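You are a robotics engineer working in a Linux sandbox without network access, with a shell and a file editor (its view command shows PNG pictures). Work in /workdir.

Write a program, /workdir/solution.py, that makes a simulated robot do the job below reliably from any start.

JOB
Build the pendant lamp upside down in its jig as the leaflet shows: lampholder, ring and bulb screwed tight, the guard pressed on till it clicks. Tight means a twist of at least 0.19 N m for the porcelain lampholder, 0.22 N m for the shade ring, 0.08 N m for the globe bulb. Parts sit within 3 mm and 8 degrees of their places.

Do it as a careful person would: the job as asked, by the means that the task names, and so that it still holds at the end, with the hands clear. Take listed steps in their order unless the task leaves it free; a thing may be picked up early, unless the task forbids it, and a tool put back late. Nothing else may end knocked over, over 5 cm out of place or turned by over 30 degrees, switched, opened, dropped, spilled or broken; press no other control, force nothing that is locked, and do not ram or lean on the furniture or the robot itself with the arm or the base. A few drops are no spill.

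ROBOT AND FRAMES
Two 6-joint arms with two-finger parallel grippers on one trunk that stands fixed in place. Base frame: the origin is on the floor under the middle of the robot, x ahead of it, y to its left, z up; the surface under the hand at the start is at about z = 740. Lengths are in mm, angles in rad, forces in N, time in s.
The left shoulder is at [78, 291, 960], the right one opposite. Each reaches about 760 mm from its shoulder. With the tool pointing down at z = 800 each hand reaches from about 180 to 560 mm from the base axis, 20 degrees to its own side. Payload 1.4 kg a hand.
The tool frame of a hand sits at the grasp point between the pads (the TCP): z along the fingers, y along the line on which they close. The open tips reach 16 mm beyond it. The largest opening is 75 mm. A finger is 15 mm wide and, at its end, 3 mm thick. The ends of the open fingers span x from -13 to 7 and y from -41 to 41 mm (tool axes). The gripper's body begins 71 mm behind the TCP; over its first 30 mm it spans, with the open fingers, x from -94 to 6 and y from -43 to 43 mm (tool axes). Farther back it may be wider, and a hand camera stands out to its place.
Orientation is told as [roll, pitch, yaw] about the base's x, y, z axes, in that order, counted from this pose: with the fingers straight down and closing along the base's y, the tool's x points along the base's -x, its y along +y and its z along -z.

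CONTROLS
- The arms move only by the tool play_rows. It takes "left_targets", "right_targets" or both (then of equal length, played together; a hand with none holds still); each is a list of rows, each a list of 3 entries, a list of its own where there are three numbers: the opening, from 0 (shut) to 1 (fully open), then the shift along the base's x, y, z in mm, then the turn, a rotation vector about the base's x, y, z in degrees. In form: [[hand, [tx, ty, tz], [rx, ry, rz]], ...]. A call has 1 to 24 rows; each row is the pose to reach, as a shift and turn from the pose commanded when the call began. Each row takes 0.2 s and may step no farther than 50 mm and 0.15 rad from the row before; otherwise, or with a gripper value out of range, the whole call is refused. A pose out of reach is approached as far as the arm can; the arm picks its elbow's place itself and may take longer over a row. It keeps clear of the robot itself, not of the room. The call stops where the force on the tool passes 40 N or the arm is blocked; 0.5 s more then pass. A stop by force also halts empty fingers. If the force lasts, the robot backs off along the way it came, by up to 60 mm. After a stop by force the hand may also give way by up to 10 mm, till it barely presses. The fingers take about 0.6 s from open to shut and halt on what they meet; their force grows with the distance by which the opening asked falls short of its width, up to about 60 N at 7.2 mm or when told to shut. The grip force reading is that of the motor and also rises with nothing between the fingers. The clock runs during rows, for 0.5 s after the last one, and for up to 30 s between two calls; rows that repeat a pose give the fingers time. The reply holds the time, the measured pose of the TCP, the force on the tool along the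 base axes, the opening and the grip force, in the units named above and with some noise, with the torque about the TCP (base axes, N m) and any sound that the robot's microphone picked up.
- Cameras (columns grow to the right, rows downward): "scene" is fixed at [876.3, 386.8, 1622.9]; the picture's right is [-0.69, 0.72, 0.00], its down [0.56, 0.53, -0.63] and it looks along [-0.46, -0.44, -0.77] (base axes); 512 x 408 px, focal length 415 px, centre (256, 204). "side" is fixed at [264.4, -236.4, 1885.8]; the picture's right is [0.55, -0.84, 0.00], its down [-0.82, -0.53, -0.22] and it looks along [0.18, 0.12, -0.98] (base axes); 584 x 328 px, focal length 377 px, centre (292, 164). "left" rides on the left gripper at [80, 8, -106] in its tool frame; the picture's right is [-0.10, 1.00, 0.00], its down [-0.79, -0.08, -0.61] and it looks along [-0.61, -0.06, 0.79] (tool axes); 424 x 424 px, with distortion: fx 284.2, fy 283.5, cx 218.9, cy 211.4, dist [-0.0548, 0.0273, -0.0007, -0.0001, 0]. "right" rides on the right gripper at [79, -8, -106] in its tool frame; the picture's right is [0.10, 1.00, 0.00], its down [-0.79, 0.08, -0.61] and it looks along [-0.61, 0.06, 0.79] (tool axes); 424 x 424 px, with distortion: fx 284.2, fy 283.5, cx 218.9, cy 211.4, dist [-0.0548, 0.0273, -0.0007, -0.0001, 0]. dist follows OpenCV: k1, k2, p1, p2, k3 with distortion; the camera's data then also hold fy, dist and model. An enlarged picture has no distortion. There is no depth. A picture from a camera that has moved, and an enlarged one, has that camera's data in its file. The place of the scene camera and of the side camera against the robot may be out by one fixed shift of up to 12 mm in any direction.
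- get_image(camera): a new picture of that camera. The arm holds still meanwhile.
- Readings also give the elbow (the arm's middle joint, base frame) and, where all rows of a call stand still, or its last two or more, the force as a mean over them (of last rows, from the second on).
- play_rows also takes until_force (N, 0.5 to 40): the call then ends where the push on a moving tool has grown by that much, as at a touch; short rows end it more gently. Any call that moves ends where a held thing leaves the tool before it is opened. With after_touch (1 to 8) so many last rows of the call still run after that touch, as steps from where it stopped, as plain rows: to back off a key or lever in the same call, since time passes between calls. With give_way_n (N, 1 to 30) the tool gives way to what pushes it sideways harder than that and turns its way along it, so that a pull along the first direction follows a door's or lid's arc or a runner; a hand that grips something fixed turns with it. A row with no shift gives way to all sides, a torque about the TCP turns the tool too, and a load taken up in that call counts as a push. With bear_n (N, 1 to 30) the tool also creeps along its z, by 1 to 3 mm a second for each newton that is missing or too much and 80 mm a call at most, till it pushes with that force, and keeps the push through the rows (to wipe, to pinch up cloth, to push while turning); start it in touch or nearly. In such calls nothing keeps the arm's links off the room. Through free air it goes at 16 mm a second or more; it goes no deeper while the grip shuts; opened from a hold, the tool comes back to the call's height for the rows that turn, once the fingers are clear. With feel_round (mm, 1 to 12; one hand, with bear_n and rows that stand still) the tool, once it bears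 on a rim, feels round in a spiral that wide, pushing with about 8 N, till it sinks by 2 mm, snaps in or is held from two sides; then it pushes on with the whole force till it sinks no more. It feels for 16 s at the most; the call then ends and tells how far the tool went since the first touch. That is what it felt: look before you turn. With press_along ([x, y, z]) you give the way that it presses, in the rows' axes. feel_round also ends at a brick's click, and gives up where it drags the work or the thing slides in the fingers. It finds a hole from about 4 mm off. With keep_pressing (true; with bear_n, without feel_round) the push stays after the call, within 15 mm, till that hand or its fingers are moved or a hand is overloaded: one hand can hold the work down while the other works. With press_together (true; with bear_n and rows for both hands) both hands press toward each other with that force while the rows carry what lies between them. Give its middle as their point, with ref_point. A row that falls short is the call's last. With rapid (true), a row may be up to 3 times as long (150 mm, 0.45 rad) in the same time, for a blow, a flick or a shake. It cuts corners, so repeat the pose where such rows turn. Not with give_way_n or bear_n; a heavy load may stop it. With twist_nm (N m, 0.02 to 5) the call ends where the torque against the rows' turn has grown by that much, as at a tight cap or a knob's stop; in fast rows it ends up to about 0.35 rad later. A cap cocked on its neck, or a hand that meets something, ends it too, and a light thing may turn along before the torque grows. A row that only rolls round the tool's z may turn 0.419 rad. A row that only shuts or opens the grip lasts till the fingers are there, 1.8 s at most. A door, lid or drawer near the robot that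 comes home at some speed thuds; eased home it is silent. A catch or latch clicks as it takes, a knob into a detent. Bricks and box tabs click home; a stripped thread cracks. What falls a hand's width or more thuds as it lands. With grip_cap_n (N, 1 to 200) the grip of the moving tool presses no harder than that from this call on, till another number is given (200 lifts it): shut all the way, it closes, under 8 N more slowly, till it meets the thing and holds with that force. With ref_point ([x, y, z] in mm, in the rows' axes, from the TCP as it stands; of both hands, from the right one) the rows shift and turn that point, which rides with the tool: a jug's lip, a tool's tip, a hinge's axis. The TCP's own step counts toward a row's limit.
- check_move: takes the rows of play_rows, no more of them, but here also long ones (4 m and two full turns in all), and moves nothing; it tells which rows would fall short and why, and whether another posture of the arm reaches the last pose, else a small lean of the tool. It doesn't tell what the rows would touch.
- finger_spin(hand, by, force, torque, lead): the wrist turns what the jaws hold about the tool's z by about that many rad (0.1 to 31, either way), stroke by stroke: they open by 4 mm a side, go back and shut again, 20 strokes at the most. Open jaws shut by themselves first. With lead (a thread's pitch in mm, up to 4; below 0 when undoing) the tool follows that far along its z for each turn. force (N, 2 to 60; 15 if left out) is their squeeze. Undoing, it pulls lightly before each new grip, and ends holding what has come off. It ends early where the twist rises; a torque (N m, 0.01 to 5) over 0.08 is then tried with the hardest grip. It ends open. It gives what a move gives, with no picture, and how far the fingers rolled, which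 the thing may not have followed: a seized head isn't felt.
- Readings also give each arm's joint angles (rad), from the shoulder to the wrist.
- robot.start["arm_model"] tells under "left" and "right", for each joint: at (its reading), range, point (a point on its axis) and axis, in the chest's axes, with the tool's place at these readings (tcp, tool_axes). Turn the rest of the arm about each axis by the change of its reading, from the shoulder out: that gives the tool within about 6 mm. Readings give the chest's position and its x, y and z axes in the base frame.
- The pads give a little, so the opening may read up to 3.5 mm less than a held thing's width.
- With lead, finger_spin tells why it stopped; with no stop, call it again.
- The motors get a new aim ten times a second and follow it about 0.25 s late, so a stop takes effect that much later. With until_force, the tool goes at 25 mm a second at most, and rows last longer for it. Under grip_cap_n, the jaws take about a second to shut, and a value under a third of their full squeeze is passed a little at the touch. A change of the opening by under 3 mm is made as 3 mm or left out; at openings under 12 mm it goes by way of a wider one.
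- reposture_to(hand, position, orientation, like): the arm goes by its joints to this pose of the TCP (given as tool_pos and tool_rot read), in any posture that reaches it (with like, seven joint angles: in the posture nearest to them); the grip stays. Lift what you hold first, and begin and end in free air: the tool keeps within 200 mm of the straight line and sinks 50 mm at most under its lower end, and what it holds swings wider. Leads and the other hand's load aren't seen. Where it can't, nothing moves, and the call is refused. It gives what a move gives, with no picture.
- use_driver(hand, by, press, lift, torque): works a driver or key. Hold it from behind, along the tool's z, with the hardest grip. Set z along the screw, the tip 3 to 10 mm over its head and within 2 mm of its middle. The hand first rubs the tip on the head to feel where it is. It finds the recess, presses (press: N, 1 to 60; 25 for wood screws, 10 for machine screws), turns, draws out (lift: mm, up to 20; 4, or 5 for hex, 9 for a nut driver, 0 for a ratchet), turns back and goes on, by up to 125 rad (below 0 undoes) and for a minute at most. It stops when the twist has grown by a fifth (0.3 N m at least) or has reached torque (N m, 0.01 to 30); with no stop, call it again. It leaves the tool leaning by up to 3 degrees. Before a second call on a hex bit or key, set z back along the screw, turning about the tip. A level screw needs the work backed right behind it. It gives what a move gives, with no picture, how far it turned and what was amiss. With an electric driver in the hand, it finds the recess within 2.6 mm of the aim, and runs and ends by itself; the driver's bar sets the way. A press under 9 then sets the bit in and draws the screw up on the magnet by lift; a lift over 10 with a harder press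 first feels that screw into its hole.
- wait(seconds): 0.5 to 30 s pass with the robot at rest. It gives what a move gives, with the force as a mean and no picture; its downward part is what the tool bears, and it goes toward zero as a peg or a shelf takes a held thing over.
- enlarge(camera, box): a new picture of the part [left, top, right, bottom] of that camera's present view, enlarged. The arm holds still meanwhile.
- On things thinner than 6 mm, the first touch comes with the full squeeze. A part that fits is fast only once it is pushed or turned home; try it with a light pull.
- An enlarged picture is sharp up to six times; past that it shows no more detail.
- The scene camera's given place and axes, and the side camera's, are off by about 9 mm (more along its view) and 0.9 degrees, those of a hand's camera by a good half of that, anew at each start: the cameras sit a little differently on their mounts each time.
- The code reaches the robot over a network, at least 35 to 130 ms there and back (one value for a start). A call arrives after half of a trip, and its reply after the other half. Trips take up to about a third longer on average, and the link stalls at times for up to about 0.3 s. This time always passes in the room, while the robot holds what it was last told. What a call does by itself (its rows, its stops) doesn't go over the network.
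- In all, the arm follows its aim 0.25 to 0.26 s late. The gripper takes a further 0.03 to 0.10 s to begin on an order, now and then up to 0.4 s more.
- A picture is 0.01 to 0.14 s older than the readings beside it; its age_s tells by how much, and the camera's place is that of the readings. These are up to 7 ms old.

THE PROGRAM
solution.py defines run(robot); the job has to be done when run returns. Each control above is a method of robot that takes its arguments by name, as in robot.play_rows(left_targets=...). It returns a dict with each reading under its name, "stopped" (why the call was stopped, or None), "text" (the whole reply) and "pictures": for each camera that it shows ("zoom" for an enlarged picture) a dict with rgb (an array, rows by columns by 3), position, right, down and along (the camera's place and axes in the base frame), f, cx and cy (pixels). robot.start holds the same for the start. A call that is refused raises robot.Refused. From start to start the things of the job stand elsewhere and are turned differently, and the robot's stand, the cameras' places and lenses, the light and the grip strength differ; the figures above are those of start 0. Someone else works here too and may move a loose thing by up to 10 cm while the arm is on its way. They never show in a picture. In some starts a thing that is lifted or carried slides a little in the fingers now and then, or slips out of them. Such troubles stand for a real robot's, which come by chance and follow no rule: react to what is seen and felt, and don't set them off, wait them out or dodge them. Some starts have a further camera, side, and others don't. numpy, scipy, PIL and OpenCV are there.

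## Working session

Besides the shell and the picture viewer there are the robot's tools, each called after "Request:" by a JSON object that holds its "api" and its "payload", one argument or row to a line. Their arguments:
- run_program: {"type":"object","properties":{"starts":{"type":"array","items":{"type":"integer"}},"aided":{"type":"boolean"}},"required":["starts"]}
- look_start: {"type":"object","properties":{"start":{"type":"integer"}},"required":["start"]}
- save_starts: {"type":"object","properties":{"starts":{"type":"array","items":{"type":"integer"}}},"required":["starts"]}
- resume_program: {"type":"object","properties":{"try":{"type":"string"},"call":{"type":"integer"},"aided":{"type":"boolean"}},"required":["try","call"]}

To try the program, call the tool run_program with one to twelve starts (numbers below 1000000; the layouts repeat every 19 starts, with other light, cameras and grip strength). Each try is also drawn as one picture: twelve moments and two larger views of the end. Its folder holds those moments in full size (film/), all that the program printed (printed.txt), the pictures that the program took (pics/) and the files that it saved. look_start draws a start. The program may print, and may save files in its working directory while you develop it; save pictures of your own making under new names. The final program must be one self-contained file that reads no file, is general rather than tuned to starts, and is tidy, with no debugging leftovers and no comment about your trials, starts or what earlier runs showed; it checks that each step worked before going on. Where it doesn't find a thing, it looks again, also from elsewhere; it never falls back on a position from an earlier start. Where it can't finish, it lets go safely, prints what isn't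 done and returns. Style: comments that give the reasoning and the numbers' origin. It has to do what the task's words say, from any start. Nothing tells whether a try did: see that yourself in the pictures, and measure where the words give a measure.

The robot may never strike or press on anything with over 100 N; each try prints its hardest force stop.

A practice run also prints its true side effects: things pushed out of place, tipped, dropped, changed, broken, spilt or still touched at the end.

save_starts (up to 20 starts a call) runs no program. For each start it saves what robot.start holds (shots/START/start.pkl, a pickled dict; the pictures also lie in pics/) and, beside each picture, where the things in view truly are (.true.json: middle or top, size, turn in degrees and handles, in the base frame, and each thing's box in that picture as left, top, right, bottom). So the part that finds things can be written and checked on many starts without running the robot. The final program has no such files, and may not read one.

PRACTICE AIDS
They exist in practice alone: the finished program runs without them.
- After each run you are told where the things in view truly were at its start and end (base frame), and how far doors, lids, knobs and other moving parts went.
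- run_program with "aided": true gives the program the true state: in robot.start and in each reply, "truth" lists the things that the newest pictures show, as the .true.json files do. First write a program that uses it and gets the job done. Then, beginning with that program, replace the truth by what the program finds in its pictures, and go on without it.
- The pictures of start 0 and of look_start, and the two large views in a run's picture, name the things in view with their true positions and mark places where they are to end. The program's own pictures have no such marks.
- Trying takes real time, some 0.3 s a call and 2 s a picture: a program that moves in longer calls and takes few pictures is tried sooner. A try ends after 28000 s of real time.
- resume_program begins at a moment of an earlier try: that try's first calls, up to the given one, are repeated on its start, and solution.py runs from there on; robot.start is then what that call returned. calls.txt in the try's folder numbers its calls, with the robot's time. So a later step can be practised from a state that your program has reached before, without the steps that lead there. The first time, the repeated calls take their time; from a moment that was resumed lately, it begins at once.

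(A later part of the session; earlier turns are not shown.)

```bash
cd /workdir && cat src/50_bench.py src/60_finding.py
```

```text
# ---------------------------------------------------------------------------
# The bench: what stands where, and how a hand gets past it
# ---------------------------------------------------------------------------

# Postures as Arm.posture takes them. Parked, a hand is clear of all that the other can
# reach. The high postures, over any part of the table, are what routes lift toward.
PARKED = (55, 260, 1020, 8)
HIGH_POSTURES = ((300, 1030, 12), (420, 1050, 25), (540, 1020, 40))


def shortest_way(corners, is_clear):
    """The shortest way from the first corner to the second over any of the others, or None.
    Legs are checked only as they come up, since that takes the most time."""
    corners = np.vstack([corners[:2], corners[2:][is_clear(corners[2:])]])
    lengths, checked = norm(corners[:, None] - corners, axis=-1) + 0.05, set()
    while len(checked) < 600:
        following, way = dijkstra(lengths, indices=1, return_predecessors=True)[1], [0]
        if following[0] < 0:
            break
        while way[-1] != 1:
            way.append(following[way[-1]])
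        for a, b in set(zip(way, way[1:])) - checked:
            checked.add((a, b))
            if not is_clear(np.linspace(corners[a], corners[b], int(lengths[a, b] / 0.03) + 2)).all():
                lengths[a, b] = lengths[b, a] = np.inf
                break
        else:
            return corners[way[1:]]
    return None


class Bench:
    def __init__(self, robot):
        self.chance = np.random.default_rng(0)
        self.arms = [Arm(robot, "left"), Arm(robot, "right")]
        # The beam that carries the arms overhangs the table in places.
        self.things = [Thing("beam", Pose([40, 0, 803]), box(244, 864, 59))]
        self.things += [Thing("shoulder", Pose(arm.base - UP * 100), Turned([(0, 0), (55, 0), (55, 150), (0, 150)]))
                        for arm in self.arms]
        # Till the table has been looked over, the hands stay above the tallest part.
        self.floor = TABLE + 100

    def all_of(self, kind):
        return [thing for thing in self.things if thing.kind == kind]

    def gap(self, points, skip=()):
        """Each point's distance from the nearest thing."""
        gap = np.full(points.shape[:-1], np.inf)
        for thing in self.things:
            if thing not in skip:
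                near = np.abs(points - thing.middle).max(-1) < thing.size + Turned.PAD
                distance = thing.bulk.distance(thing.pose.into(points[near]))
                gap[near] = np.minimum(gap[near], np.where(distance < Turned.PAD - 1, distance, np.inf))
        return gap

    def clearance(self, arm, q, opening=None, skip=(), floor_weight=1.0):
        """The least gap round the arm at each q. Without an opening it is taken as it
        is now, with what it holds."""
        centres, radii = arm.balls(q, arm.reads("width") if opening is None else opening)
        if arm.held and opening is None:
            load = (arm.frames(q)[2] * arm.hold).out(arm.held.bulk.skin)
            centres, radii = np.concatenate([centres, load], -2), np.r_[radii, np.zeros(load.shape[-2])]
            skip = (*skip, arm.held)
        return np.minimum(self.gap(centres, skip) - radii, (centres[..., 2] - radii - self.floor) * floor_weight).min(-1)

    def route(self, arm, goal):
        """Corners of a short way to the joint angles goal. Away from its ends it keeps
        25 mm from all things and 100 mm over the table, where a thing may have been moved."""
        ends = np.array([arm.q, goal])
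        room, places = self.clearance(arm, ends, floor_weight=0.25), arm.frames(ends)[2].p

        def is_clear(path, widen):
            away = norm(arm.frames(path)[2].p[:, None] - places, axis=-1)
            return self.clearance(arm, path, floor_weight=0.25) > np.minimum((room + widen * away).min(1), 25) - 2

        tops = [(q, np.r_[q[0], arm.posture(0, *high)[1:5], q[5]]) for q in ends for high in HIGH_POSTURES]
        corners = np.vstack([ends] + [q + part * (top - q) for q, top in tops for part in (0.2, 0.4, 0.7, 1.0)])
        for widen in (0.15, 0.1, 0.05, 0.0):
            way = shortest_way(corners, partial(is_clear, widen=widen))
            if way is not None:
                return way
            # Lifting won't do, so also try postures round about the ends.
            more = ends.repeat(40, 0) + self.chance.normal(0, 0.25, (80, 6))
            corners = np.vstack([corners, more[arm.leeway(more) > 0.05]])
        raise Setback(f"the {arm.name} arm has no clear way")

    def park(self, arm):
        goal = arm.posture(*PARKED)
        if np.abs(arm.q - goal).max() > 0.05:
            arm.follow(self.route(arm, goal))

    def go(self, arm, goal):
        for other in self.arms:
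            if other is not arm:
                self.park(other)
        arm.follow(self.route(arm, goal))

    def viewpoints(self, arm, point, distance, skip=(), leans=(15, 30, 45)):
        """Joint angles at which the camera has a clear sight of a point, the handiest first.

        The picture is free of the fingers about a line 19 degrees off the tool's z.
        """
        lean, heading, roll, far = np.array(list(product(leans, range(0, 360, 20), range(0, 360, 20), (1, 1.3, 1.7)))).T
        R = rot_z(heading * RAD) @ rot_y(-lean * RAD) @ DOWN @ rot_z(roll * RAD)
        eye = Pose(point - R[..., 2] * (distance * far)[:, None], R)
        q = arm.solve(eye * Pose(arm.eye().p, rot_y(-19 * RAD)).inv())
        cost = 4 * far + np.abs(lean - 30) / 20 + np.abs(q[:, 4:]).sum(1) - 3 * np.minimum(arm.leeway(q), 0.4)
        ok = np.nonzero(arm.leeway(q) > 0.05)[0]
        ok = ok[np.argsort(cost[ok])]
        ok = ok[self.clearance(arm, q[ok]) > 20]
        sight = np.linspace(eye.p[ok], point, 12, axis=1)[:, :10]
        return q[ok[self.gap(sight, skip).min(1) > 20]]

# ---------------------------------------------------------------------------
# Finding the things, and learning from them how the arms' readings err
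# ---------------------------------------------------------------------------

# Three bands of postures, whose pictures together cover an arm's whole reach.
NEAR, MID, FAR = (230, 1000, -3), (350, 1020, 8), (420, 1050, 26)
SWEEP = ((95, NEAR), (55, MID), (40, FAR), (0, FAR), (-40, FAR), (-48, MID), (-35, NEAR), (3, MID), (33, NEAR))

# How large Arm.errors may be. The sheet gives 2 to 6 degrees at the tool, which come
# mostly from the wrist, and some 5 mm and half a degree for the camera's mount.
ERROR_SIZES = np.r_[np.array([1, 1, 1, 3, 3, 4]) * RAD, 8, 8, 6, 0.4 * RAD, 0.4 * RAD, 3, 3, 5, np.full(3, 0.6 * RAD)]

# A right outline lies on edges nearly all round, a wrong one on about half at the most.
GOOD = 0.72

Sighting = namedtuple("Sighting", "arm q thing pose weight")


def guesses(kind, spot):
    """The poses that a thing may have where its colour shows."""
    if kind == "jig":
        return [Pose(spot).spun(a) for a in range(0, 180, 15)]
    if kind == "block":  # the spot is one of its holes
        return [Pose(spot).spun(a) * Pose([50, 0, 0]) for a in range(0, 360, 12)]
    return [resting(kind, spot, lean, heading) for lean in LEANS.get(kind, (0,))
            for heading in (range(0, 360, 15) if lean % 180 else (0,))]


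def has_colour(view, thing, pose):
    patch = PATCHES[thing.kind]
    points = circle(patch.radius, patch.height, 40)
    if thing.kind == "block":
        points = np.vstack([points + [x, 0, 0] for x in (-50, 50)])
    if thing.kind == "bulb":
        points += UP * 30
    uv = view.project(pose.out(points))
    free = view.is_free(uv)
    return free.any() and sample(view.shows(patch.colour), uv)[free].mean() > 0.25


class Scout(Bench):
    def __init__(self, robot):
        super().__init__(robot)
        self.overview, self.sightings = [], []
        self.jig = self.builder = self.helper = self.table = None

    def ready_arms(self, point):
        """The calibrated arms, the nearest to a point first."""
        return sorted((arm for arm in self.arms if arm.errors.any()), key=lambda arm: arm.range_of(point))

    def sweep(self, arm, offset=0):
        views = []
        for pan, band in SWEEP:
            self.go(arm, arm.posture(pan + offset, *band))
            views.append(arm.look())
        self.overview = [view for view in self.overview if view.arm is not arm] + views
        arm.wood = wood_tone(views)

    def best_fit(self, view, thing, poses, within, lean=3, depth=None):
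        """The best fit of a thing in a view, from guesses that are off by up to some mm and
        some degrees of lean. A depth (mm) says that the thing is known, and its height too."""
        others = [(t.shape, t.pose) for t in self.things if t is not thing and t.kind != "leaflet"
                  and norm(t.middle - poses[0].p) < t.size + thing.size + 120]
        if thing.kind == "block":  # the bulb may stand in it
            view.free[cv2.dilate(view.shows("white"), np.ones((7, 7))) > 0] = 0
        best = Fit(None, 0, 0, None)
        for pose in poses:
            fit = fit_pose([view], thing.shape, pose, [within, within, depth or 3 + within / 4, lean, lean, 10], within, others)
            if fit.support > best.support and fit.count > 40 and (depth or has_colour(view, thing, fit.pose)):
                best = fit
            if best.support > 0.93:
                break
        if best.support > 0.5 and not depth:
            best = fit_pose([view], thing.shape, best.pose, [5, 5, 5, lean, lean, 5], 0, others)
        debug("fit", view, thing, best, others)
        return best

    def fit(self, *args, **slack):
        """As best_fit, but None if that is poor."""
        best = self.best_fit(*args, **slack)
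        return best if best.support > GOOD else None

    def inspect(self, thing, poses, within, arms=None, tries=2):
        """Look for a thing from near, from more than one side if need be, and note its pose."""
        point = poses[0].out(UP * thing.shape.height / 2)
        skip = [t for t in self.things if norm(t.middle - point) < t.size or t is thing]
        for arm in arms or self.ready_arms(point):
            places = self.viewpoints(arm, point, 140 + 1.4 * thing.size, skip)
            for _ in range(tries):
                if not len(places):
                    break
                self.go(arm, places[0])
                view = arm.look(point, 1.1 * thing.size + within)
                fit = self.fit(view, thing, poses, within)
                if fit:
                    thing.pose = fit.pose
                    return view, fit
                places = places[norm(arm.camera(places).p - view.camera.p, axis=1) > 100]
            if len(places):
                break
        return None

    def search(self, kind, spots, within=25, arms=None):
        """Inspect the spots that nothing known accounts for, till one is a thing of this kind."""
        for _, spot in spots:
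            if any(self.claims(t, kind, spot) for t in self.things):
                continue
            thing = Thing(kind, Pose(spot))
            seen = self.inspect(thing, guesses(kind, spot), within, arms)
            if seen and not any(t.kind == kind and norm(t.middle - thing.middle) < 25 for t in self.things):
                self.things.append(thing)
                if kind not in ("jig", "block"):
                    thing.pose = settled(kind, thing.pose)
                if self.floor > TABLE:  # nothing has been touched yet, so it stands on the table
                    self.learn_from(thing, *seen)
                return thing
        return None

    def claims(self, thing, kind, spot):
        if thing.kind not in PATCHES:  # the leaflet, or the robot with all behind its beam
            return thing.shape.distance(thing.pose.into([max(spot[0], 40), spot[1], TABLE + 90])) < 5
        return PATCHES[thing.kind].colour == PATCHES[kind].colour and norm((thing.middle - spot)[:2]) < thing.shape.radius + 8

    def learn_from(self, thing, view, fit):
        """Add a sighting of a thing that stands upright on the table, and adjust to it."""
        if thing.kind == "bulb" or thing.pose.axis[2] < 0.98:
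            return
        # Beside the fit's own scatter: the joints' play, and a depth that is judged by size.
        depth = 0.005 * (thing.middle - view.camera.p)
        scatter = fit.covariance + np.diag([0.4, 0.4, 0.4, 0.3 * RAD, 0.3 * RAD, 0.3 * RAD]) ** 2
        scatter[:3, :3] += np.outer(depth, depth)
        weight = np.linalg.inv(np.linalg.cholesky(scatter))
        self.sightings.append(Sighting(view.arm, view.q, thing, view.camera.inv() * fit.pose, weight))
        self.adjust()

    def adjust(self):
        """Find the arms' errors and the things' places that explain all sightings best."""
        things = list({s.thing: None for s in self.sightings})
        groups = [(arm, [s for s in self.sightings if s.arm is arm]) for arm in self.arms]
        groups = [(arm, np.array([s.q for s in own]), [things.index(s.thing) for s in own],
                   Pose([s.pose.p for s in own], [s.pose.R for s in own]), np.array([s.weight for s in own]))
                  for arm, own in groups if own]
        middles, n = np.array([UP * t.shape.height / 2 for t in things]), 17 * len(groups)

        def places(x):
            x, y, heading = x[n:].reshape(-1, 3).T
            return Pose(np.c_[x, y, np.full(len(x), TABLE)], rot_z(heading / 100))

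        def misfit(x):
            misses = [x[:n]]
            for (arm, q, which, seen, weight), errors in zip(groups, x[:n].reshape(-1, 17)):
                arm.errors = errors * ERROR_SIZES
                found, place = arm.camera(q) * seen, places(x)[which]
                miss = np.c_[found.p + rotate(found.R, middles[which]) - place.p - middles[which],
                             vector_of(found.R @ place.inv().R)]
                misses.append(rotate(weight, miss).ravel())
            return np.concatenate(misses)

        x = np.concatenate([group[0].errors / ERROR_SIZES for group in groups]
                           + [[*t.pose.p[:2], 100 * np.arctan2(t.pose.R[1, 0], t.pose.R[0, 0])] for t in things])
        x = least_squares(misfit, x, loss="soft_l1", f_scale=2.0, ftol=1e-4).x
        debug("adjust", self, misfit(x)[n:])
        misfit(x)
        for thing, pose in zip(things, places(x)):
            thing.pose = pose
        for view in self.overview:
            view.camera = view.arm.camera(view.q)

    def calibrate(self, arm, thing):
        """Look at a thing in ten postures that differ as much as they can."""
        used = [s.q for s in self.sightings if s.arm is arm] or [arm.q]
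        for _ in range(16):
            if sum(s.arm is arm and s.thing is thing for s in self.sightings) >= 10:
                return
            places = np.vstack([self.viewpoints(arm, thing.middle, 200, [thing], [lean]) for lean in (10, 25, 38, 50)])
            places = places[arm.range_of(arm.frames(places)[2].p) < arm.range_of(thing.middle) + 40]
            used.append(places[norm((places[:, None] - used) * [2, 1, 1, 1.5, 1.5, 0.6], axis=-1).min(1).argmax()])
            self.go(arm, used[-1])
            within = (65, 50, 40, 30, 20)[min(sum(s.arm is arm for s in self.sightings), 4)]
            view = arm.look(thing.middle, thing.size + within)
            poses = [thing.pose.spun(a).shifted(UP * z) for z in (0, -15, 15) for a in (0, -5, 5)]
            fit = self.fit(view, thing, poses, within, lean=5)
            if fit:
                self.learn_from(thing, view, fit)
        raise Setback(f"the {arm.name} camera doesn't see the {thing.kind} well enough")

    def spots(self, kind, count=6):
        return likely_spots([view for view in self.overview if view.arm.errors.any()], PATCHES[kind], count)

    def mark_leaflet(self):
        """Fence off the leaflet: the large white area nearest the jig that isn't the shade.
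        Laid flat, it covers the table from its foot on, away from the cameras."""
        shown, free = np.zeros((2,) + MAP.shape[:2])
        shades = self.spots("shade", 1)
        for view in self.overview:
            if view.arm.errors.any():
                white, seen = lay_flat(view, "white", 0)
                at_rim = MAP + (view.camera.p - MAP) * SHAPES["shade"].height / (view.camera.p[2] - TABLE)
                for _, spot in shades:
                    white *= norm((at_rim - spot)[..., :2], axis=-1) > 125
                shown, free = shown + white, free + seen
        white = cv2.morphologyEx(np.uint8(shown > 0.5 * free), cv2.MORPH_CLOSE, np.ones((7, 7)))
        labels, n = ndimage.label(cv2.morphologyEx(white, cv2.MORPH_OPEN, np.ones((9, 9))))
        areas = [MAP[labels == k] for k in range(1, n + 1) if np.sum(labels == k) * CELL ** 2 > 15000]
        if areas:
            area = min(areas, key=lambda a: norm(a - self.jig.middle, axis=1).min())
            hull = cv2.convexHull((area - area.mean(0))[:, :2].astype(np.float32))
            fence = Thing("leaflet", Pose(area.mean(0)), Prism(cv2.approxPolyDP(hull, 6, True)[:, 0], 0, 280))
            self.things = [t for t in self.things if t.kind != "leaflet"] + [fence]

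    def look_over(self):
        """Find everything, and calibrate one arm on the jig and the other on the block."""
        for offset in (0, 18):
            for arm in self.arms:
                self.sweep(arm, offset)
            # The views don't agree yet, so each is searched on its own.
            spots = [spot for view in self.overview for spot in likely_spots([view], PATCHES["jig"], 1)]
            for spot in sorted(spots, key=lambda s: -s[0])[:5]:
                self.builder, self.helper = sorted(self.arms, key=lambda arm: arm.range_of(spot[1]))
                self.jig = self.search("jig", [spot], 70, [self.builder])
                if self.jig:
                    break
            if self.jig:
                break
        else:
            raise Setback("the jig isn't to be seen")
        self.calibrate(self.builder, self.jig)
        self.mark_leaflet()
        block = self.search("block", self.spots("block"))
        self.calibrate(self.helper, block or self.jig)
        self.mark_leaflet()
        missing = ["shade", "guard", "cup", "bulb", "lampholder", "ring", "gasket", "gasket"]
        for offset in (None, 18, -10):
            if missing and offset:
                for arm in self.arms:
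                    self.sweep(arm, offset)
            missing = [kind for kind in missing if not self.search(kind, self.spots(kind))]
        self.floor = TABLE
        # The table surely covers what lies between the things on it.
        feet = np.vstack([t.pose.out(circle(0.5 * t.shape.radius, 0, 8)) for t in self.things if t.kind in PATCHES])
        self.table = Prism(cv2.convexHull(feet[:, :2].astype(np.float32))[:, 0], 0, 2 * TABLE)

    def find(self, kind, near=None):
        """Look for a part that isn't where it was: round a point first, then everywhere."""
        for arm in self.ready_arms(near) if near is not None else ():
            for q in self.viewpoints(arm, np.r_[near[:2], TABLE + 20], 300)[:1]:
                self.go(arm, q)
                thing = self.search(kind, likely_spots([arm.look()], PATCHES[kind], 4))
                if thing:
                    return thing
        for offset in (0, 18):
            for arm in self.arms:
                self.sweep(arm, offset)
            thing = self.search(kind, self.spots(kind))
            if thing:
                return thing
        raise Setback(f"the {kind} isn't to be seen")
```

```bash
cd /workdir && cat src/70_handling.py
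```

```text
# ---------------------------------------------------------------------------
# Handling: which hand takes a part how, and by way of where
# ---------------------------------------------------------------------------

# A part is taken at a height along its axis, across its middle or by its wall at some
# radius, with a point (tool x, z) of the pads; a second point, nearer the tips, is for
# cramped places. The fingers may be pitched from its axis, which gives reach. The pitches
# are listed with the handiest first; the large ones are for a part that lies.
Grip = namedtuple("Grip", "height radius pads width force pitches")
GRIPS = {
    "cup": Grip(42, 0, ((-1, 2), (0, 10)), 54, 40, (20, 30, 10, 40, 50, 60, 75, 90, 115, -15, -30, -60, -90, -115)),
    "lampholder": Grip(42, 0, ((0, 4), (0, 11)), 40, 30, (20, 30, 10, 40, 50, 60, 75, 100, 125, -15, -30, -60, -100, -125)),
    "gasket": Grip(5, 24.4, ((3, 13),), 7, 10, (10, 0, 18, 30, 45)),
    "shade": Grip(66, 99, ((-1, 4),), 4, 60, (20, 10, 30, 0, 40, 48, 56)),
    "ring": Grip(9, 0, ((2, 11),), 55, 30, (10, 15, 0, 20, 30, 45)),
    "bulb": Grip(62.5, 0, ((-1, 4), (0, 11)), 47, 15, (25, 35, 15, 45, 55, 68, 80, 95, 110, 125, -30, -55, -80, -100, -120)),
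    "guard": Grip(56, 0, ((1, 9),), 25, 60, (30, 20, 40, 10, 0, 50)),
}
TURNS = np.arange(0, 360, 10)
HOVER = 70.0  # from this far off the camera sees a part whole, between the open fingers
LIFT = 35.0   # enough to draw a part out of the block


@cache
def styles(kind):
    """The tool's poses in a part's frame, but for a turn about its axis."""
    grip = GRIPS[kind]
    tools = [Pose([0, side, grip.height], rot_y(-pitch * RAD) @ DOWN) * Pose([-x, 0, -z])
             for (x, z), pitch, side in product(grip.pads, grip.pitches, sorted({-grip.radius, grip.radius}))]
    return Pose([tool.p for tool in tools], [tool.R for tool in tools])


def opening_for(kind):
    return GRIPS[kind].width + 16


def backed_off(tool, by):
    """Fingers come and go half way between straight up and along themselves."""
    return tool.shifted(unit(UP - tool.axis) * by)


def cost_of(scores):
    """What a move costs, given its scores by style: more if it is cramped or its style unhandy."""
    return np.where(scores > 0, 2 - np.minimum(scores, 1) + np.linspace(0, 0.5, scores.shape[-1]), np.inf)


def turns_of(pose):
    """The turns of a part about its axis that may serve: any if it stands; if it lies,
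    those that leave its y about level, as the fingers close along that."""
    x, y, z = pose.axis
    if abs(z) > 0.9:
        return pose.spun(TURNS)
    return Pose(pose.p, rot_z(np.arctan2(y, x)) @ rot_y(np.arccos(z))).spun(np.add.outer([0, -12, 12, -24, 24], [0, 180]).ravel())


class Handler(Scout):
    def __init__(self, robot):
        super().__init__(robot)
        self.shunned = {}  # for each kind of part, the extra cost of the grips tried so far

    def rate(self, arm, tools, opening, rise=LIFT):
        """How well (up to 1; not at all from 0 down) the open hand gets to each tool pose,
        and has the reach to lift a part from it."""
        way = [tools, backed_off(tools, 20), backed_off(tools, HOVER), tools.shifted(UP * rise)]
        q = np.array([arm.solve(tool) for tool in way])
        score = np.minimum(arm.leeway(q).min(0) - 0.03, 0.4) / 0.4
        ok = score > 0
        gap = self.clearance(arm, q[:3, ok], opening, floor_weight=10) - [[0], [1], [8]]
        score[ok] = np.minimum(score[ok], gap.min(0) / 5)
        return score

    def ratings(self, arm, thing, pose, holds, rise=LIFT, span=0):
        """The tool poses for a thing at a pose, by turn and by hold (the tool's pose in the
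        thing's frame), and their scores. With a span the hand must also be able to turn
        the thing clockwise by so many degrees."""
        thing.pose, kept = pose, thing.pose
        tools = turns_of(pose)[:, None] * holds
        scores = self.rate(arm, tools, opening_for(thing.kind), rise)
        thing.pose = kept
        return tools, np.min([np.roll(scores, k, 0) for k in range(span // 10 + 1)], 0)

    def options(self, thing, pose, rise=LIFT, span=0):
        """For each arm and style of grip, the score and tool pose of its best turn."""
        tools, scores = zip(*(self.ratings(arm, thing, pose, styles(thing.kind), rise, span) for arm in self.arms))
        scores = np.array(scores)
        return scores.max(1), tools[0][scores.argmax(1), np.arange(scores.shape[2])]

    def stages(self, thing):
        """Poses in which a part may be put down on the way."""
        spots = MAP[::8, ::8].reshape(-1, 3)
        spots = spots[self.table.distance(spots) < 0]
        room = np.stack([circle(r, z, 16) for r in np.linspace(0, thing.size, 4) for z in (5, 35, 70)]).reshape(-1, 3)
        spots = spots[self.gap(spots[:, None] + room, [thing]).min(1) > 18]
        spots = self.chance.permutation(spots)[:60]
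        lean = LEANS.get(thing.kind, (0,))[0]
        poses = [resting(thing.kind, spot) for spot in spots if thing.kind != "bulb"]
        if thing.pose.axis[2] < 0.95 or lean:
            lean = lean or LEANS[thing.kind][1]
            poses += [resting(thing.kind, spot, lean, heading) for spot in spots
                      for heading in self.chance.uniform(0, 120) + np.array([0, 120, 240])]
        return poses

    def next_hop(self, thing, picks, goal, aside=False):
        """The arm, its tool pose and the place to take a part to next, on the cheapest way from
        its picks (as options gives them) to where a goal (scores by arm and style) is met. The
        place is None for the goal itself, which isn't chosen if the part is to be put aside."""
        def hop(a, b):
            return cost_of(np.minimum(a, b))

        here, tools = picks
        shunned = self.shunned.setdefault(thing.kind, np.zeros(here.shape))
        cost, place = hop(here, goal) + shunned, None
        if aside or cost.min() > 3:
            poses = self.stages(thing)
            scores = np.array([self.options(thing, pose)[0] for pose in poses]).reshape((-1,) + goal.shape)
            remaining = hop(scores, goal).min((1, 2))
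            between = hop(scores[:, None], scores).min((2, 3))
            for _ in range(2):
                remaining = np.minimum(remaining, (between + remaining).min(1))
            costs = hop(here, scores) + shunned + remaining[:, None, None]
            best = costs.min((1, 2)).argmin()
            if aside or costs.min() < cost.min():
                cost, place = costs[best], poses[best]
        if np.isinf(cost.min()):
            raise Setback(f"no hand can take the {thing.kind} where it has to go")
        a, style = np.unravel_index(cost.argmin(), cost.shape)
        shunned[a, style] += 0.5  # should this go wrong, the next try is made another way
        debug("hop", thing.kind, self.arms[a].name, divmod(int(style) // (1 + (GRIPS[thing.kind].radius > 0)), len(GRIPS[thing.kind].pitches))[0], GRIPS[thing.kind].pitches[style // (1 + (GRIPS[thing.kind].radius > 0)) % len(GRIPS[thing.kind].pitches)], round(cost.min(), 2), place and (place.p, place.axis))
        return self.arms[a], tools[a, style], place

    def refit(self, arm, thing, within=12):
        """Look at a resting thing from where the arm is, and note its pose. Returns the support."""
        fit = self.best_fit(arm.look(thing.middle, thing.size + within), thing, [thing.pose], within, lean=1, depth=1)
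        if fit.support > GOOD:
            thing.pose = fit.pose
        return fit.support

    def check_hold(self, arm):
        """See how the held part sits in the fingers; it may have slid or sagged there."""
        thing, tool = arm.held, arm.tool
        view = arm.look(thing.middle, thing.size + 8)
        sags = [thing.pose.turned(rot_of(tool.R[:, 1 - (GRIPS[thing.kind].radius > 0)] * a * RAD), tool.p)
                for a in (0, -6, 6, -13, 13)]
        fit = self.fit(view, thing, sags[:1], 6, lean=5, depth=2) or self.fit(view, thing, sags, 14, lean=6, depth=5)
        if not fit:
            raise Setback(f"the {thing.kind} isn't in the fingers as it should be")
        debug("hold", thing.kind, (arm.tool.inv() * fit.pose).out(UP * GRIPS[thing.kind].height), arm.hold.out(UP * GRIPS[thing.kind].height), arm.hold.R.T @ (arm.tool.inv() * fit.pose).axis / RAD)
        thing.pose, arm.hold = fit.pose, tool.inv() * fit.pose

    def reach_for(self, arm, thing, tool):
        """Bring the open fingers round a part, with the tool at about this pose. Returns the
        pose as corrected by looking on the way."""
        arm.opening = opening_for(thing.kind)
        self.go(arm, arm.solve(backed_off(tool, HOVER)))
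        # From near, less of the part shows; that look mainly tells that it is still there.
        for heights, least in (((30,), GOOD), ((18, 8, 0), GOOD / 2)):
            middle, axis = thing.middle, thing.pose.axis
            if self.refit(arm, thing) < least:
                raise Setback(f"the {thing.kind} isn't where it was")
            tool = tool.turned(swing(axis, thing.pose.axis), middle).shifted(thing.middle - middle)
            if any(arm.glide(backed_off(tool, height), step=8) for height in heights):
                raise Setback(f"the fingers met something on their way to the {thing.kind}")
        return tool

    def grip(self, arm, thing, force):
        """Shut the fingers on a part. The pads give by up to 3.5 mm, and rubber a little more."""
        width, expected = arm.set_jaws(0, force), GRIPS[thing.kind].width
        debug("grip", thing.kind, width, arm.reads("finger_force"))
        if not max(expected - 5, 0.3) < width < expected + 3:
            raise Setback(f"the fingers closed to {width:.0f} mm on the {thing.kind}")
        return width

    def pick_up(self, arm, thing, tool):
        self.reach_for(arm, thing, tool)
        arm.gripped = self.grip(arm, thing, GRIPS[thing.kind].force)
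        arm.held, arm.hold = thing, arm.tool.inv() * thing.pose
        if arm.glide(arm.tool.shifted(UP * LIFT), step=8):
            raise Setback(f"the {thing.kind} can't be lifted")
        self.check_hold(arm)

    def bring(self, arm, pose, height, span=0):
        """Carry the held part to some height over a pose, turned as suits the arm best."""
        tools, scores = self.ratings(arm, arm.held, pose, arm.hold.inv(), height, span)
        debug("bring", scores.max(), scores.argmax())
        if scores.max() < -0.5:
            raise Setback(f"the {arm.held.kind} has shifted too far in the fingers")
        self.go(arm, arm.solve(tools[scores.argmax(), 0].shifted(UP * height)))

    def align(self, arm, pose, height, turn=0):
        """Set the held part's axis on that of a pose, some height above it, turning it
        clockwise by some degrees on the way."""
        held = arm.held.pose
        tool = arm.tool.turned(rot_z(-turn * RAD) @ swing(held.axis, pose.axis), held.p)
        return arm.glide(tool.shifted(pose.p + UP * height - held.p), step=6)

    def bear(self, arm, force, turn=0):
        """Press the held part down with a force, turning it clockwise by some degrees."""
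        tool = arm.tool.turned(rot_z(-turn * RAD), arm.held.pose.p)
        arm.glide(tool, step=4, rest=0 if turn else 6, bear_n=force, press_along=[0, 0, -1], **{"twist_nm": 0.3} if turn else {})

    def let_go(self, arm, opening):
        arm.held = None
        arm.set_jaws(opening)
        arm.glide(backed_off(arm.tool, HOVER), step=8)

    def set_down(self, arm, pose):
        self.bring(arm, pose, LIFT)
        with suppress(Setback):  # if it doesn't show well, the touch will tell where it ends
            self.check_hold(arm)
        self.align(arm, pose, 4)
        self.bear(arm, 3)
        debug("set down", arm.held.pose.p - pose.p, arm.reads("contact_force"))
        self.shunned.pop(arm.held.kind, None)
        self.let_go(arm, opening_for(arm.held.kind))

    def builder_options(self, thing, pose, rise, span, steepest):
        """As options, but for the builder alone, and with its camera looking at the part from
        the side, so that it sees the part's foot and what lies under it."""
        scores, tools = self.options(thing, pose, rise, span)
        x, _, z = styles(thing.kind).axis.T
        pitch = np.round(np.arctan2(x, -z) / RAD)
        scores[self.arms.index(self.helper)] = scores[:, (pitch < 0) | (pitch > steepest)] = 0
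        return scores, tools

    def fetch(self, thing, goal):
        """Get a part into a hand, with a grip that meets a goal (as next_hop takes it)."""
        for _ in range(5):
            arm, tool, place = self.next_hop(thing, self.options(thing, thing.pose), goal)
            self.pick_up(arm, thing, tool)
            if place is None:
                return
            self.set_down(arm, place)
        raise Setback(f"the {thing.kind} gets no nearer")

    def clear_hands(self):
        """After a setback: put down what is held, and get the fingers off the work."""
        for arm in self.arms:
            if arm.held:
                with suppress(Setback):
                    arm.glide(arm.tool.shifted(UP * LIFT), step=8)
                    places = self.stages(arm.held)
                    scores = [self.ratings(arm, arm.held, place, arm.hold.inv())[1].max() for place in places]
                    self.set_down(arm, places[np.argmax(scores)])
            if not arm.opening:
                self.let_go(arm, arm.reads("width") + 22)
            elif self.clearance(arm, arm.q) < 10:
                arm.glide(backed_off(arm.tool, HOVER / 2), step=8)
```

```bash
cd /workdir && cat src/80_job.py; cat exp/full.py tools/tap.py tools/off.py tools/sum.sh tools/build.sh
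```

```text
# ---------------------------------------------------------------------------
# The job
# ---------------------------------------------------------------------------

# The leaflet's steps. The heights are those of a part's foot over the table: in the
# finished lamp, where it first meets what is under it, and where the fingers leave it.
# It is turned by up to turn degrees on its way down. steepest is the largest pitch of the
# fingers that still shows the foot; guide is what the part is aimed at.
Step = namedtuple("Step", "kind seat entry release turn steepest guide")
STEPS = (
    Step("cup", 22, 42, 22, 70, 60, "jig"),
    Step("lampholder", 66, 82, 73, 20, 60, "cup"),
    Step("gasket", 87, 124, 123, 0, 30, "lampholder"),
    Step("shade", 95.5, 124, 95.5, 0, 30, "lampholder"),
    Step("gasket", 98, 124, 123, 0, 30, "lampholder"),
    Step("ring", 105.5, 124, 114, 0, 30, "lampholder"),
    Step("bulb", 100, 124, 111, 0, 55, "lampholder"),
    Step("guard", 162.5, 170.5, 166, 0, 50, "shade"),
)

# Pitch (mm), grip (N) and the twist to stop at (N m). That is nearly twice what the task
# asks, as the joints' friction blurs the reading by about 0.1 N m.
Thread = namedtuple("Thread", "pitch grip twist")
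THREADS = {"lampholder": Thread(1.7, 60, 0.35), "ring": Thread(2.3, 60, 0.4), "bulb": Thread(3.6, 20, 0.2)}

# Where to aim (mm off the axis) after a part has landed on an edge.
AIMS = np.vstack([np.zeros((2, 3)), circle(2.5, 0, 5)[[0, 2, 4, 1, 3]]])


class Job(Handler):
    def __init__(self, robot):
        super().__init__(robot)
        self.built = []   # the parts that are in place
        self.axis = None  # the point on the table under the lamp

    def over_axis(self, height):
        return Pose(self.axis + UP * height)

    def sight(self, guide):
        """How far off its known place the guide shows from where the builder is now. Aiming
        by that takes out what is left of the arm's errors in this posture."""
        known, top = guide.pose, UP * guide.shape.height
        self.refit(self.builder, guide, 6)
        shift, guide.pose = guide.pose.out(top) - known.out(top), known
        debug("sight", guide.kind, shift)
        return shift

    def loose(self, kind):
        return next((thing for thing in self.all_of(kind) if thing not in self.built), None)

    def target(self, step):
        """For planning: the pose to bring a part to, the height over it to start from and
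        the angle to turn it by on its way down."""
        return self.over_axis(step.release + 2), step.entry - step.release + LIFT, step.turn

    def goal(self, thing, step):
        return self.builder_options(thing, *self.target(step), step.steepest)[0]

    def make_room(self, shade_step):
        """Put aside the parts that the shade, once on, would keep the hands from."""
        shade = Thing("shade to come", self.over_axis(shade_step.seat), SHAPES["shade"])
        for step in STEPS[STEPS.index(shade_step) + 1:]:
            thing = self.loose(step.kind)
            if thing is None:
                continue
            picks = self.options(thing, thing.pose)
            self.things.append(shade)
            try:
                if self.options(thing, thing.pose)[0].max() > 0.5 * picks[0].max():
                    continue
                arm, tool, place = self.next_hop(thing, picks, self.goal(thing, step), aside=True)
            finally:
                self.things.remove(shade)
            self.pick_up(arm, thing, tool)
            self.set_down(arm, place)

    def put_on(self, thing, step):
        """Fetch a part, lower it into its place and leave it there."""
        arm, place, entry = self.builder, self.over_axis(step.release), step.entry - step.release
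        self.fetch(thing, self.goal(thing, step))
        self.bring(arm, *self.target(step))
        self.check_hold(arm)
        guide = next(t for t in self.built + [self.jig] if t.kind == step.guide)
        arm.heard = ""
        for aim in AIMS:
            self.align(arm, place, entry + 24)
            aimed = place.shifted(self.sight(guide) + aim)
            self.align(arm, aimed, entry + 15)
            self.check_hold(arm)
            if self.lower(arm, aimed, entry):
                break
            arm.glide(arm.tool.shifted(UP * (place.p[2] + entry + LIFT - thing.pose.p[2])), step=8)
            self.check_hold(arm)
            self.bring(arm, *self.target(step))
        else:
            raise Setback(f"the {step.kind} doesn't go into its place")
        if step.kind == "guard":
            self.press_home(arm)
        self.let_go(arm, opening_for(step.kind))

    def lower(self, arm, place, entry):
        """Lower the held part from 15 mm over its entry to a place. Whether it got there.

        Steps of about 7 mm are long enough to overcome the joints' friction, and short
        enough to press with no more than about 20 N if the part lands on an edge.
        """
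        thing = arm.held
        if thing.kind == "cup":
            for height in (entry + 9, entry + 3):
                self.align(arm, place, height)
            # The hexagon fits once in 60 degrees.
            for _ in range(8):
                self.bear(arm, 5, turn=9)
                debug("state", arm, f"turn {thing.pose.p - place.p}")
                if thing.pose.p[2] < place.p[2] + entry / 2:
                    self.bear(arm, 8)
                    break
        else:
            for height in np.linspace(entry + 15, 0, round((entry + 15) / 7) + 1)[1:]:
                # Turning keeps the holder's close-fitting spigot from sticking.
                self.align(arm, place, height, turn=10 * (thing.kind == "lampholder" and height < entry))
                debug("state", arm, f"h{height:.0f} {thing.pose.p - place.p}")
                if thing.pose.p[2] > place.p[2] + height + 4.5:
                    break
        with suppress(Setback):  # in its place much of it may be hidden
            self.check_hold(arm)
        debug("lowered", thing.pose.p - place.p, thing.pose.axis / RAD)
        return thing.pose.p[2] < place.p[2] + 4.5 and angle_between(thing.pose.axis, UP) < 8

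    def press_home(self, arm):
        """Press the guard harder and harder till it clicks, which may take 25 N."""
        for force in (4, 10, 14, 18, 21, 24, 27, 30, 30):
            self.bear(arm, force)
            debug("state", arm, f"f{force}")
            if "snap" in arm.heard or "click" in arm.heard:
                return
        raise Setback("the guard doesn't click")

    def push_down(self, gasket, step):
        """A gasket may cling to the barrel. Two fingertips, 3 mm clear of the barrel on
        either side, push it to 2 mm under its seat."""
        arm, opening = self.builder, 46
        gasket.pose = self.over_axis(step.seat)
        pitches = np.array([18, 12, 24, 6, 30, 38]) * RAD
        tools = gasket.pose.spun(TURNS)[:, None] * Pose(UP * 7, rot_y(-pitches) @ DOWN) * Pose([-6, 0, -16])
        scores = self.rate(arm, tools.shifted(UP * 5), opening, HOVER)
        tool = tools[np.unravel_index(cost_of(scores).argmin(), scores.shape)]
        arm.opening, top = opening, step.entry - step.seat + 16
        self.go(arm, arm.solve(tool.shifted(UP * (top + 10))))
        tool = tool.shifted(self.sight(self.all_of("lampholder")[0]))
        for height in np.linspace(top, -2, round(top / 7) + 1):
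            stopped = arm.glide(tool.shifted(UP * height))
            debug("state", arm, f"push{height:.0f} {arm.tool.p - tool.p}")
            if stopped:
                break
        arm.glide(tool.shifted(UP * HOVER), step=8)

    def screw(self, thing, step):
        """Turn a part clockwise, stroke by stroke, till it is tight.

        The fingers stay pitched and swing round the lamp's axis, since the arm doesn't
        reach far enough to stand straight over it.
        """
        arm, thread, seat = self.builder, THREADS[step.kind], self.over_axis(step.seat)
        for span in (120, 90, 60, 30):
            scores, tools = self.builder_options(thing, seat, 8, span, step.steepest)
            if scores.max() > 0.25:
                break
        if scores.max() <= 0:
            raise Setback(f"the hand can't turn the {step.kind}")
        tool = tools[np.unravel_index(cost_of(scores).argmin(), scores.shape)]
        arm.opening = opening_for(step.kind)
        self.go(arm, arm.solve(backed_off(tool, HOVER)))
        for height in (30, 18, 8):
            arm.glide(backed_off(tool, height), step=8)
        debug("screw", step.kind, span, scores.max(), angle_between(tool.axis, -UP))
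        total, was_stopped = 0, False
        while total < 6 * 360:  # the longest thread takes three turns
            arm.glide(tool, step=8)
            self.grip(arm, thing, thread.grip)
            start, stopped = arm.tool, False
            # The stop comes 0.3 s late, so the rows are slow.
            for angles in np.array_split(np.full(round(span / 2.5), 2.5), np.ceil(span / 60)):
                angles = np.cumsum(angles)
                path = arm.tool.turned(rot_z(-angles * RAD), seat.p).shifted(np.outer(angles / 360, -UP * thread.pitch))
                stopped = arm.play(arm.solve(path), twist_nm=thread.twist) or arm.reads("moment")[2] > thread.twist
                debug("state", arm, f"{-vector_of(arm.tool.R @ start.R.T)[2] / RAD:.0f}d")
                if stopped:
                    break
            turned = -vector_of(arm.tool.R @ start.R.T)[2] / RAD
            total += max(turned, 20)
            # One stop may be a knock or friction. It is tight if, taken afresh, it stops at once.
            if stopped and was_stopped and turned < 20:
                return self.let_go(arm, opening_for(step.kind))
            was_stopped = stopped
            arm.set_jaws(opening_for(step.kind))
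            arm.play(arm.solve(tool.turned(rot_z(-np.linspace(turned, 0, int(abs(turned) / 6) + 2)[1:] * RAD), seat.p)))
        raise Setback(f"the {step.kind} doesn't get tight")

    def look_on_lamp(self, thing, heights):
        """Whether a part shows near the lamp's axis at one of some heights; notes its pose."""
        poses = [self.over_axis(height) for height in heights]
        view = self.builder.look(poses[0].out(UP * thing.shape.height / 2), thing.size + 12)
        fit = self.fit(view, thing, poses, 8, lean=4, depth=3)
        if fit:
            thing.pose = fit.pose
        return fit or self.inspect(thing, poses, 12, [self.builder], tries=3)

    def is_within(self, thing, low, high, lean):
        """Whether a part stands on the lamp's axis between two heights. Beside the task's
        3 mm this allows 1 mm for the camera."""
        off = thing.pose.p - self.axis
        return norm(off[:2]) < 4 + lean / 4 and low - 4 < off[2] < high + 4 and angle_between(thing.pose.axis, UP) < lean

    def relocate(self, thing, step):
        """Find a part after a setback."""
        near = thing.middle
        if norm((near - self.axis)[:2]) < 40 and self.look_on_lamp(thing, (step.seat, step.release, step.entry)):
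            return thing
        self.things.remove(thing)
        return self.find(step.kind, near)

    def complete(self, step):
        thing = self.loose(step.kind)
        for attempt in range(7):
            try:
                if thing not in self.things:
                    thing = self.find(step.kind)
                elif attempt:
                    thing = self.relocate(thing, step)
                if step.kind == "shade" and attempt < 3:
                    self.make_room(step)
                if step.kind in ("cup", "guard") or not self.is_within(thing, step.seat, step.release, 12):
                    self.put_on(thing, step)
                    debug("checkpoint", self, f"{len(self.built)}_{attempt}_on")
                    if step.kind in THREADS and not (self.look_on_lamp(thing, (step.release - 2,))
                                                     and self.is_within(thing, step.seat, step.release, 12)):
                        raise Setback(f"the {step.kind} doesn't stand on its thread")
                if step.kind in THREADS:
                    self.screw(thing, step)
                if step.kind == "gasket":
                    self.push_down(thing, step)
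                if not (self.look_on_lamp(thing, (step.seat,)) and self.is_within(thing, step.seat, step.seat, 6)):
                    raise Setback(f"the {step.kind} isn't on its seat")
                debug("SEATED", step.kind, thing.pose.p - self.axis - UP * step.seat, thing.pose.axis / RAD)
                thing.pose = self.over_axis(step.seat)
                self.built.append(thing)
                self.shunned.clear()
                debug("checkpoint", self, f"{len(self.built)}_built")
                return
            except Setback as setback:
                print(f"Setback: {setback}.")
                debug("SETBACK", setback)
                self.clear_hands()
        raise Setback(f"the {step.kind} couldn't be fitted")

    def build(self):
        if self.axis is None:
            self.look_over()
            self.axis = self.jig.pose.p
            debug("checkpoint", self, "0_built")
        for step in STEPS[len(self.built):]:
            self.complete(step)

    def withdraw(self):
        for arm in self.arms:
            with suppress(Setback):
                self.park(arm)


def run(robot):
    job = Job(robot)
    try:
        job.build()
        print("The lamp is built.")
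    except (Setback, robot.Refused) as trouble:
        print(f"Giving up: {trouble}. Not done:", ", ".join(step.kind for step in STEPS[len(job.built):]))
        job.clear_hands()
    job.withdraw()
final_run = run
_init = Job.__init__
def _keep(self, robot): _init(self, robot); JOBS.append(self)
JOBS = []; Job.__init__ = _keep
@guarded
def run(robot, box):
    tap = Tap(robot); box.append(tap); np.set_printoptions(precision=1)
    try: final_run(tap)
    finally: report(JOBS[0])


# ---- development harness (not part of the final program) ----
import pickle, time
np.set_printoptions(precision=2, suppress=True, linewidth=200)
class Tap:
    def __init__(s, robot): s.r = robot; s.start = robot.start; s.Refused = robot.Refused; s.log = [("start", {}, robot.start)]; s.first = 0
    def __getattr__(s, name):
        if name.startswith('_'): raise AttributeError(name)
        def call(**kw):
            r = getattr(s.r, name)(**kw); s.log.append((name, kw, r)); return r
        return call
    def save(s): pickle.dump(s.log, open('log.pkl', 'wb')); pickle.dump(FITS, open('fits.pkl', 'wb'))
LOG = []; FITS = []
COUNT = [0]
def note(*a):
    with open('dbg.txt', 'a') as f: print(*a, file=f)
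def debug(what, *a):
    if what == 'fit':
        view, thing, fit = a[:3]; COUNT[0] += 1
        note(f'fit#{COUNT[0]}', view.arm.name, thing.kind, round(fit.support, 2), int(fit.count), *([] if fit.pose is None else [fit.pose.p, fit.pose.axis * 57.3]))
        im = np.clip(view.rgb[..., ::-1] * 1.2, 0, 255).astype(np.uint8).copy(); im[view.free == 0] = im[view.free == 0] * 0.7 + np.array([60, 0, 0])
        if fit.pose is not None:
            for u in view.project(outline(view, thing.shape, fit.pose, *a[3:4])[0]).round().astype(int):
                if 0 <= u[0] < im.shape[1] and 0 <= u[1] < im.shape[0]: im[u[1], u[0]] = (0, 255, 0)
        cv2.putText(im, f'{thing.kind} {fit.support:.2f}', (60, 16), 0, 0.5, (0, 255, 255), 1)
        cv2.imwrite(f'fit{COUNT[0]:03d}.jpg', im, [1, 92])
        if fit.pose is not None: FITS.append((COUNT[0], thing.kind, view.rgb.astype(np.uint8), view.f, view.centre, (view.camera.p, view.camera.R), view.free, (fit.pose.p, fit.pose.R), fit.support))
    elif what == 'play':
        r = a[0].reply
        if r['stopped'] or r.get('heard'): note('   !', a[0].name, 'stopped:', r['stopped'], '| heard:', r.get('heard'), 'F', a[0].reads('contact_force'), 'M', a[0].reads('moment'), 'w', a[0].reads('width'))
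    elif what == 'state': state(*a)
    elif what == 'checkpoint': checkpoint(*a)
    elif what == 'adjust':
        LOG.append(a[1].reshape(-1, 6))
    else: note(what, *a)
def report(job):
    for a in job.arms: note(a.name, 'dq', a.errors[:6] / RAD, 'B', a.errors[6:9], a.errors[9:11] / RAD, 'cam', a.errors[11:14], a.errors[14:] / RAD)
    for t in job.things[3:]: note(' ', t.kind, t.middle, t.pose.axis)
    if LOG: note('residual rms', np.sqrt((LOG[-1] ** 2).mean(0)), 'max', np.abs(LOG[-1]).max(0))
def checkpoint(job, name):
    robot = job.arms[0].robot
    for a in job.arms: a.robot = None
    views, job.overview = job.overview, []
    job.calls = len(robot.log) - 1 + robot.first
    state = pickle.dumps(job)
    job.overview = views
    for a in job.arms: a.robot = robot
    open(f'state_{name}.pkl', 'wb').write(state); note('CHECKPOINT', name, 'after call', len(robot.log) - 1 + getattr(robot, 'first', 0))
import sys as _sys, types as _types
def register():
    m = _types.ModuleType('lamp'); m.__dict__.update(globals()); _sys.modules['lamp'] = m
    for v in list(globals().values()):
        if isinstance(v, type) and v.__module__ in ('<run_path>', '__main__', 'builtins') and v.__name__[0].isupper() and v.__name__ in ('Pose Turned Prism Group Thing View Arm Bench Scout Sighting Fit Handler Job Step Thread Grasp Grip Style Patch').split(): v.__module__ = 'lamp'
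register()
def resume(robot, path, cls):
    job = pickle.load(open(path, 'rb')); job.__class__ = cls
    tap = Tap(robot); tap.first = getattr(job, 'calls', 0)
    job.__dict__.setdefault('shunned', {}); job.__dict__.setdefault('chance', np.random.default_rng(0))
    if not hasattr(job, 'table'): job.table = np.zeros((0, 3))
    for a in job.arms: a.__dict__.setdefault('heard', ''); a.__dict__.setdefault('gripped', 0)
    for a in job.arms: a.robot = tap; a.reply = robot.start if a.name + '_tool_pos' in robot.start else a.reply
    for t in job.things:
        if t.kind in SHAPES: t.shape, t.bulk = SHAPES[t.kind], BULK[t.kind]
    return job, tap
def state(arm, tag=''):
    r = arm.reply; n = arm.name
    note(tag, 't', r['t'], 'tool', arm.tool.p, 'part', arm.held.pose.p if arm.held else '', 'F', arm.reads('contact_force'), 'Fm', np.array(r.get(n + '_mean force', [])), 'M', arm.reads('moment'), 'w', arm.reads('width'), arm.reads('finger_force'), 'stop', r['stopped'] and r['stopped'][8:70], extra(r))
def extra(r):
    keys = ('t:', 'left_', 'right_', 'chest', 'right joints', 'left joints', 'stopped')
    return ' | '.join(l for l in r['text'].split('\n') if l.strip() and not l.startswith(keys))[:400]
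def snap(arm, point, radius, tag):
    v = arm.look(point, radius); COUNT[0] += 1
    im = np.clip(v.rgb[..., ::-1] * 1.2, 0, 255).astype(np.uint8).copy(); cv2.putText(im, tag, (60, 16), 0, 0.5, (0, 255, 255), 1)
    cv2.imwrite(f'fit{COUNT[0]:03d}.jpg', im, [1, 92]); note(f'snap#{COUNT[0]}', tag); return v
def guarded(f):
    import traceback
    def run(robot):
        box = []
        try: f(robot, box)
        except Exception: note(traceback.format_exc()[-1500:]); print('EXC')
        for t in box: t.save()
    return run
# offline: load a checkpoint without a robot
exec(open('/workdir/tools/dev.py').read())
QUIET=[True]
def debug(what,*a):
    if not QUIET[0] and what not in('fit','adjust','checkpoint','state','play'): print(what,*a)
register()
def load(path):
    job=pickle.load(open(path,'rb'))
    job.__dict__.setdefault('shunned', {}); job.__dict__.setdefault('chance', np.random.default_rng(0))
    for t in job.things:
        if t.kind in SHAPES: t.shape, t.bulk = SHAPES[t.kind], BULK[t.kind]
    if not isinstance(job.table,Prism):
        feet = np.vstack([t.pose.out(circle(0.5 * t.shape.radius, 0, 8)) for t in job.things if t.kind in PATCHES])
        job.table = Prism(cv2.convexHull(feet[:, :2].astype(np.float32))[:, 0], 0, 2 * TABLE)
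    return job
#!/bin/bash
# short digest of runs: sum.sh 032
cd /workdir; for r in $(ls -d runs/$1* | sort -V); do echo "== $r: $(grep -c SEATED $r/dbg.txt) seated; hops $(grep -c '^hop' $r/dbg.txt)"; grep -h 'SETBACK\|Traceback\|Error\|^   !' $r/dbg.txt | grep -v 'torque grew.*heard: None\|stopped: None | heard: snap' | cut -c1-${2:-170} | uniq -c | head -${3:-12}; done
#!/bin/bash
# build.sh            -> final program;  build.sh exp.py -> program + harness + experiment
cd /workdir
if [ -n "$1" ]; then cat src/[0-9]*.py tools/tap.py "$@" > solution.py; else cat src/[0-9]*.py | grep -v '^ *debug(' > solution.py; fi
python3 -m py_compile solution.py
```

```bash
cd /workdir && tools/sum.sh 032 200 14; ls runs/032_start0 | head -30; cat runs/032_start4/printed.txt | head -30
```

```text
== runs/032_start0: 2 seated; hops 3
      1    ! right stopped: stopped in row 6 (right hand): the held thing left the tool; the commanded pose is now the measured one | heard: None F [-3.6 -0.6 -1.1] M [-0. -0.  0.] w 0.0
      1 SETBACK the gasket has slipped out of the fingers
      6 SETBACK the gasket isn't to be seen
== runs/032_start1: 4 seated; hops 6
      1 SETBACK the gasket isn't on its seat
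      6 SETBACK the gasket isn't to be seen
== runs/032_start2: 0 seated; hops 0
      7 SETBACK no hand can take the cup where it has to go
== runs/032_start3: 8 seated; hops 11
      1 SETBACK the cup has shifted too far in the fingers
== runs/032_start4: 6 seated; hops 9
      1    ! right stopped: stopped in row 6 (right hand): the held thing left the tool; the commanded pose is now the measured one | heard: None F [ 1.7  1.9 -1.2] M [ 0. -0.  0.] w 26.2
      1 SETBACK the lampholder can't be lifted
      2 SETBACK the gasket isn't on its seat
      1    ! right stopped: stopped in row 7 (right hand): the held thing left the tool; the commanded pose is now the measured one | heard: thud F [ 0.  -0.4  0.3] M [0.  0.  0.1] w 27.8
      1 SETBACK the right arm was held up on its way
      6 SETBACK no hand can take the bulb where it has to go
== runs/032_start5: 3 seated; hops 5
      1 SETBACK the gasket isn't where it was
      7 SETBACK no hand can take the shade where it has to go
== runs/032_start6: 3 seated; hops 4
      7 SETBACK no hand can take the shade where it has to go
== runs/032_start7: 6 seated; hops 9
      1 SETBACK the fingers closed to 0 mm on the gasket
      1    ! right stopped: stopped in row 3 (right hand): the held thing left the tool; the commanded pose is now the measured one | heard: None F [-0.1  0.7  0. ] M [ 0.  0. -0.] w 0.0
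      1 SETBACK the gasket has slipped out of the fingers
     10 SETBACK no hand can take the bulb where it has to go
calls.txt
dbg.txt
film
film.png
fit001.jpg
fit002.jpg
fit003.jpg
fit004.jpg
fit005.jpg
fit006.jpg
fit007.jpg
fit008.jpg
fit009.jpg
fit010.jpg
fit011.jpg
fit012.jpg
fit013.jpg
fit014.jpg
fit015.jpg
fit016.jpg
fit017.jpg
fit018.jpg
fit019.jpg
fit020.jpg
fit021.jpg
fit022.jpg
fit023.jpg
fit024.jpg
fit025.jpg
fit026.jpg
Setback: the lampholder can't be lifted.
Setback: the gasket isn't on its seat.
Setback: the gasket isn't on its seat.
Setback: the right arm was held up on its way.
Setback: no hand can take the bulb where it has to go.
Setback: no hand can take the bulb where it has to go.
Setback: no hand can take the bulb where it has to go.
Setback: no hand can take the bulb where it has to go.
Setback: no hand can take the bulb where it has to go.
Setback: no hand can take the bulb where it has to go.
Giving up: the bulb couldn't be fitted. Not done: bulb, guard
```

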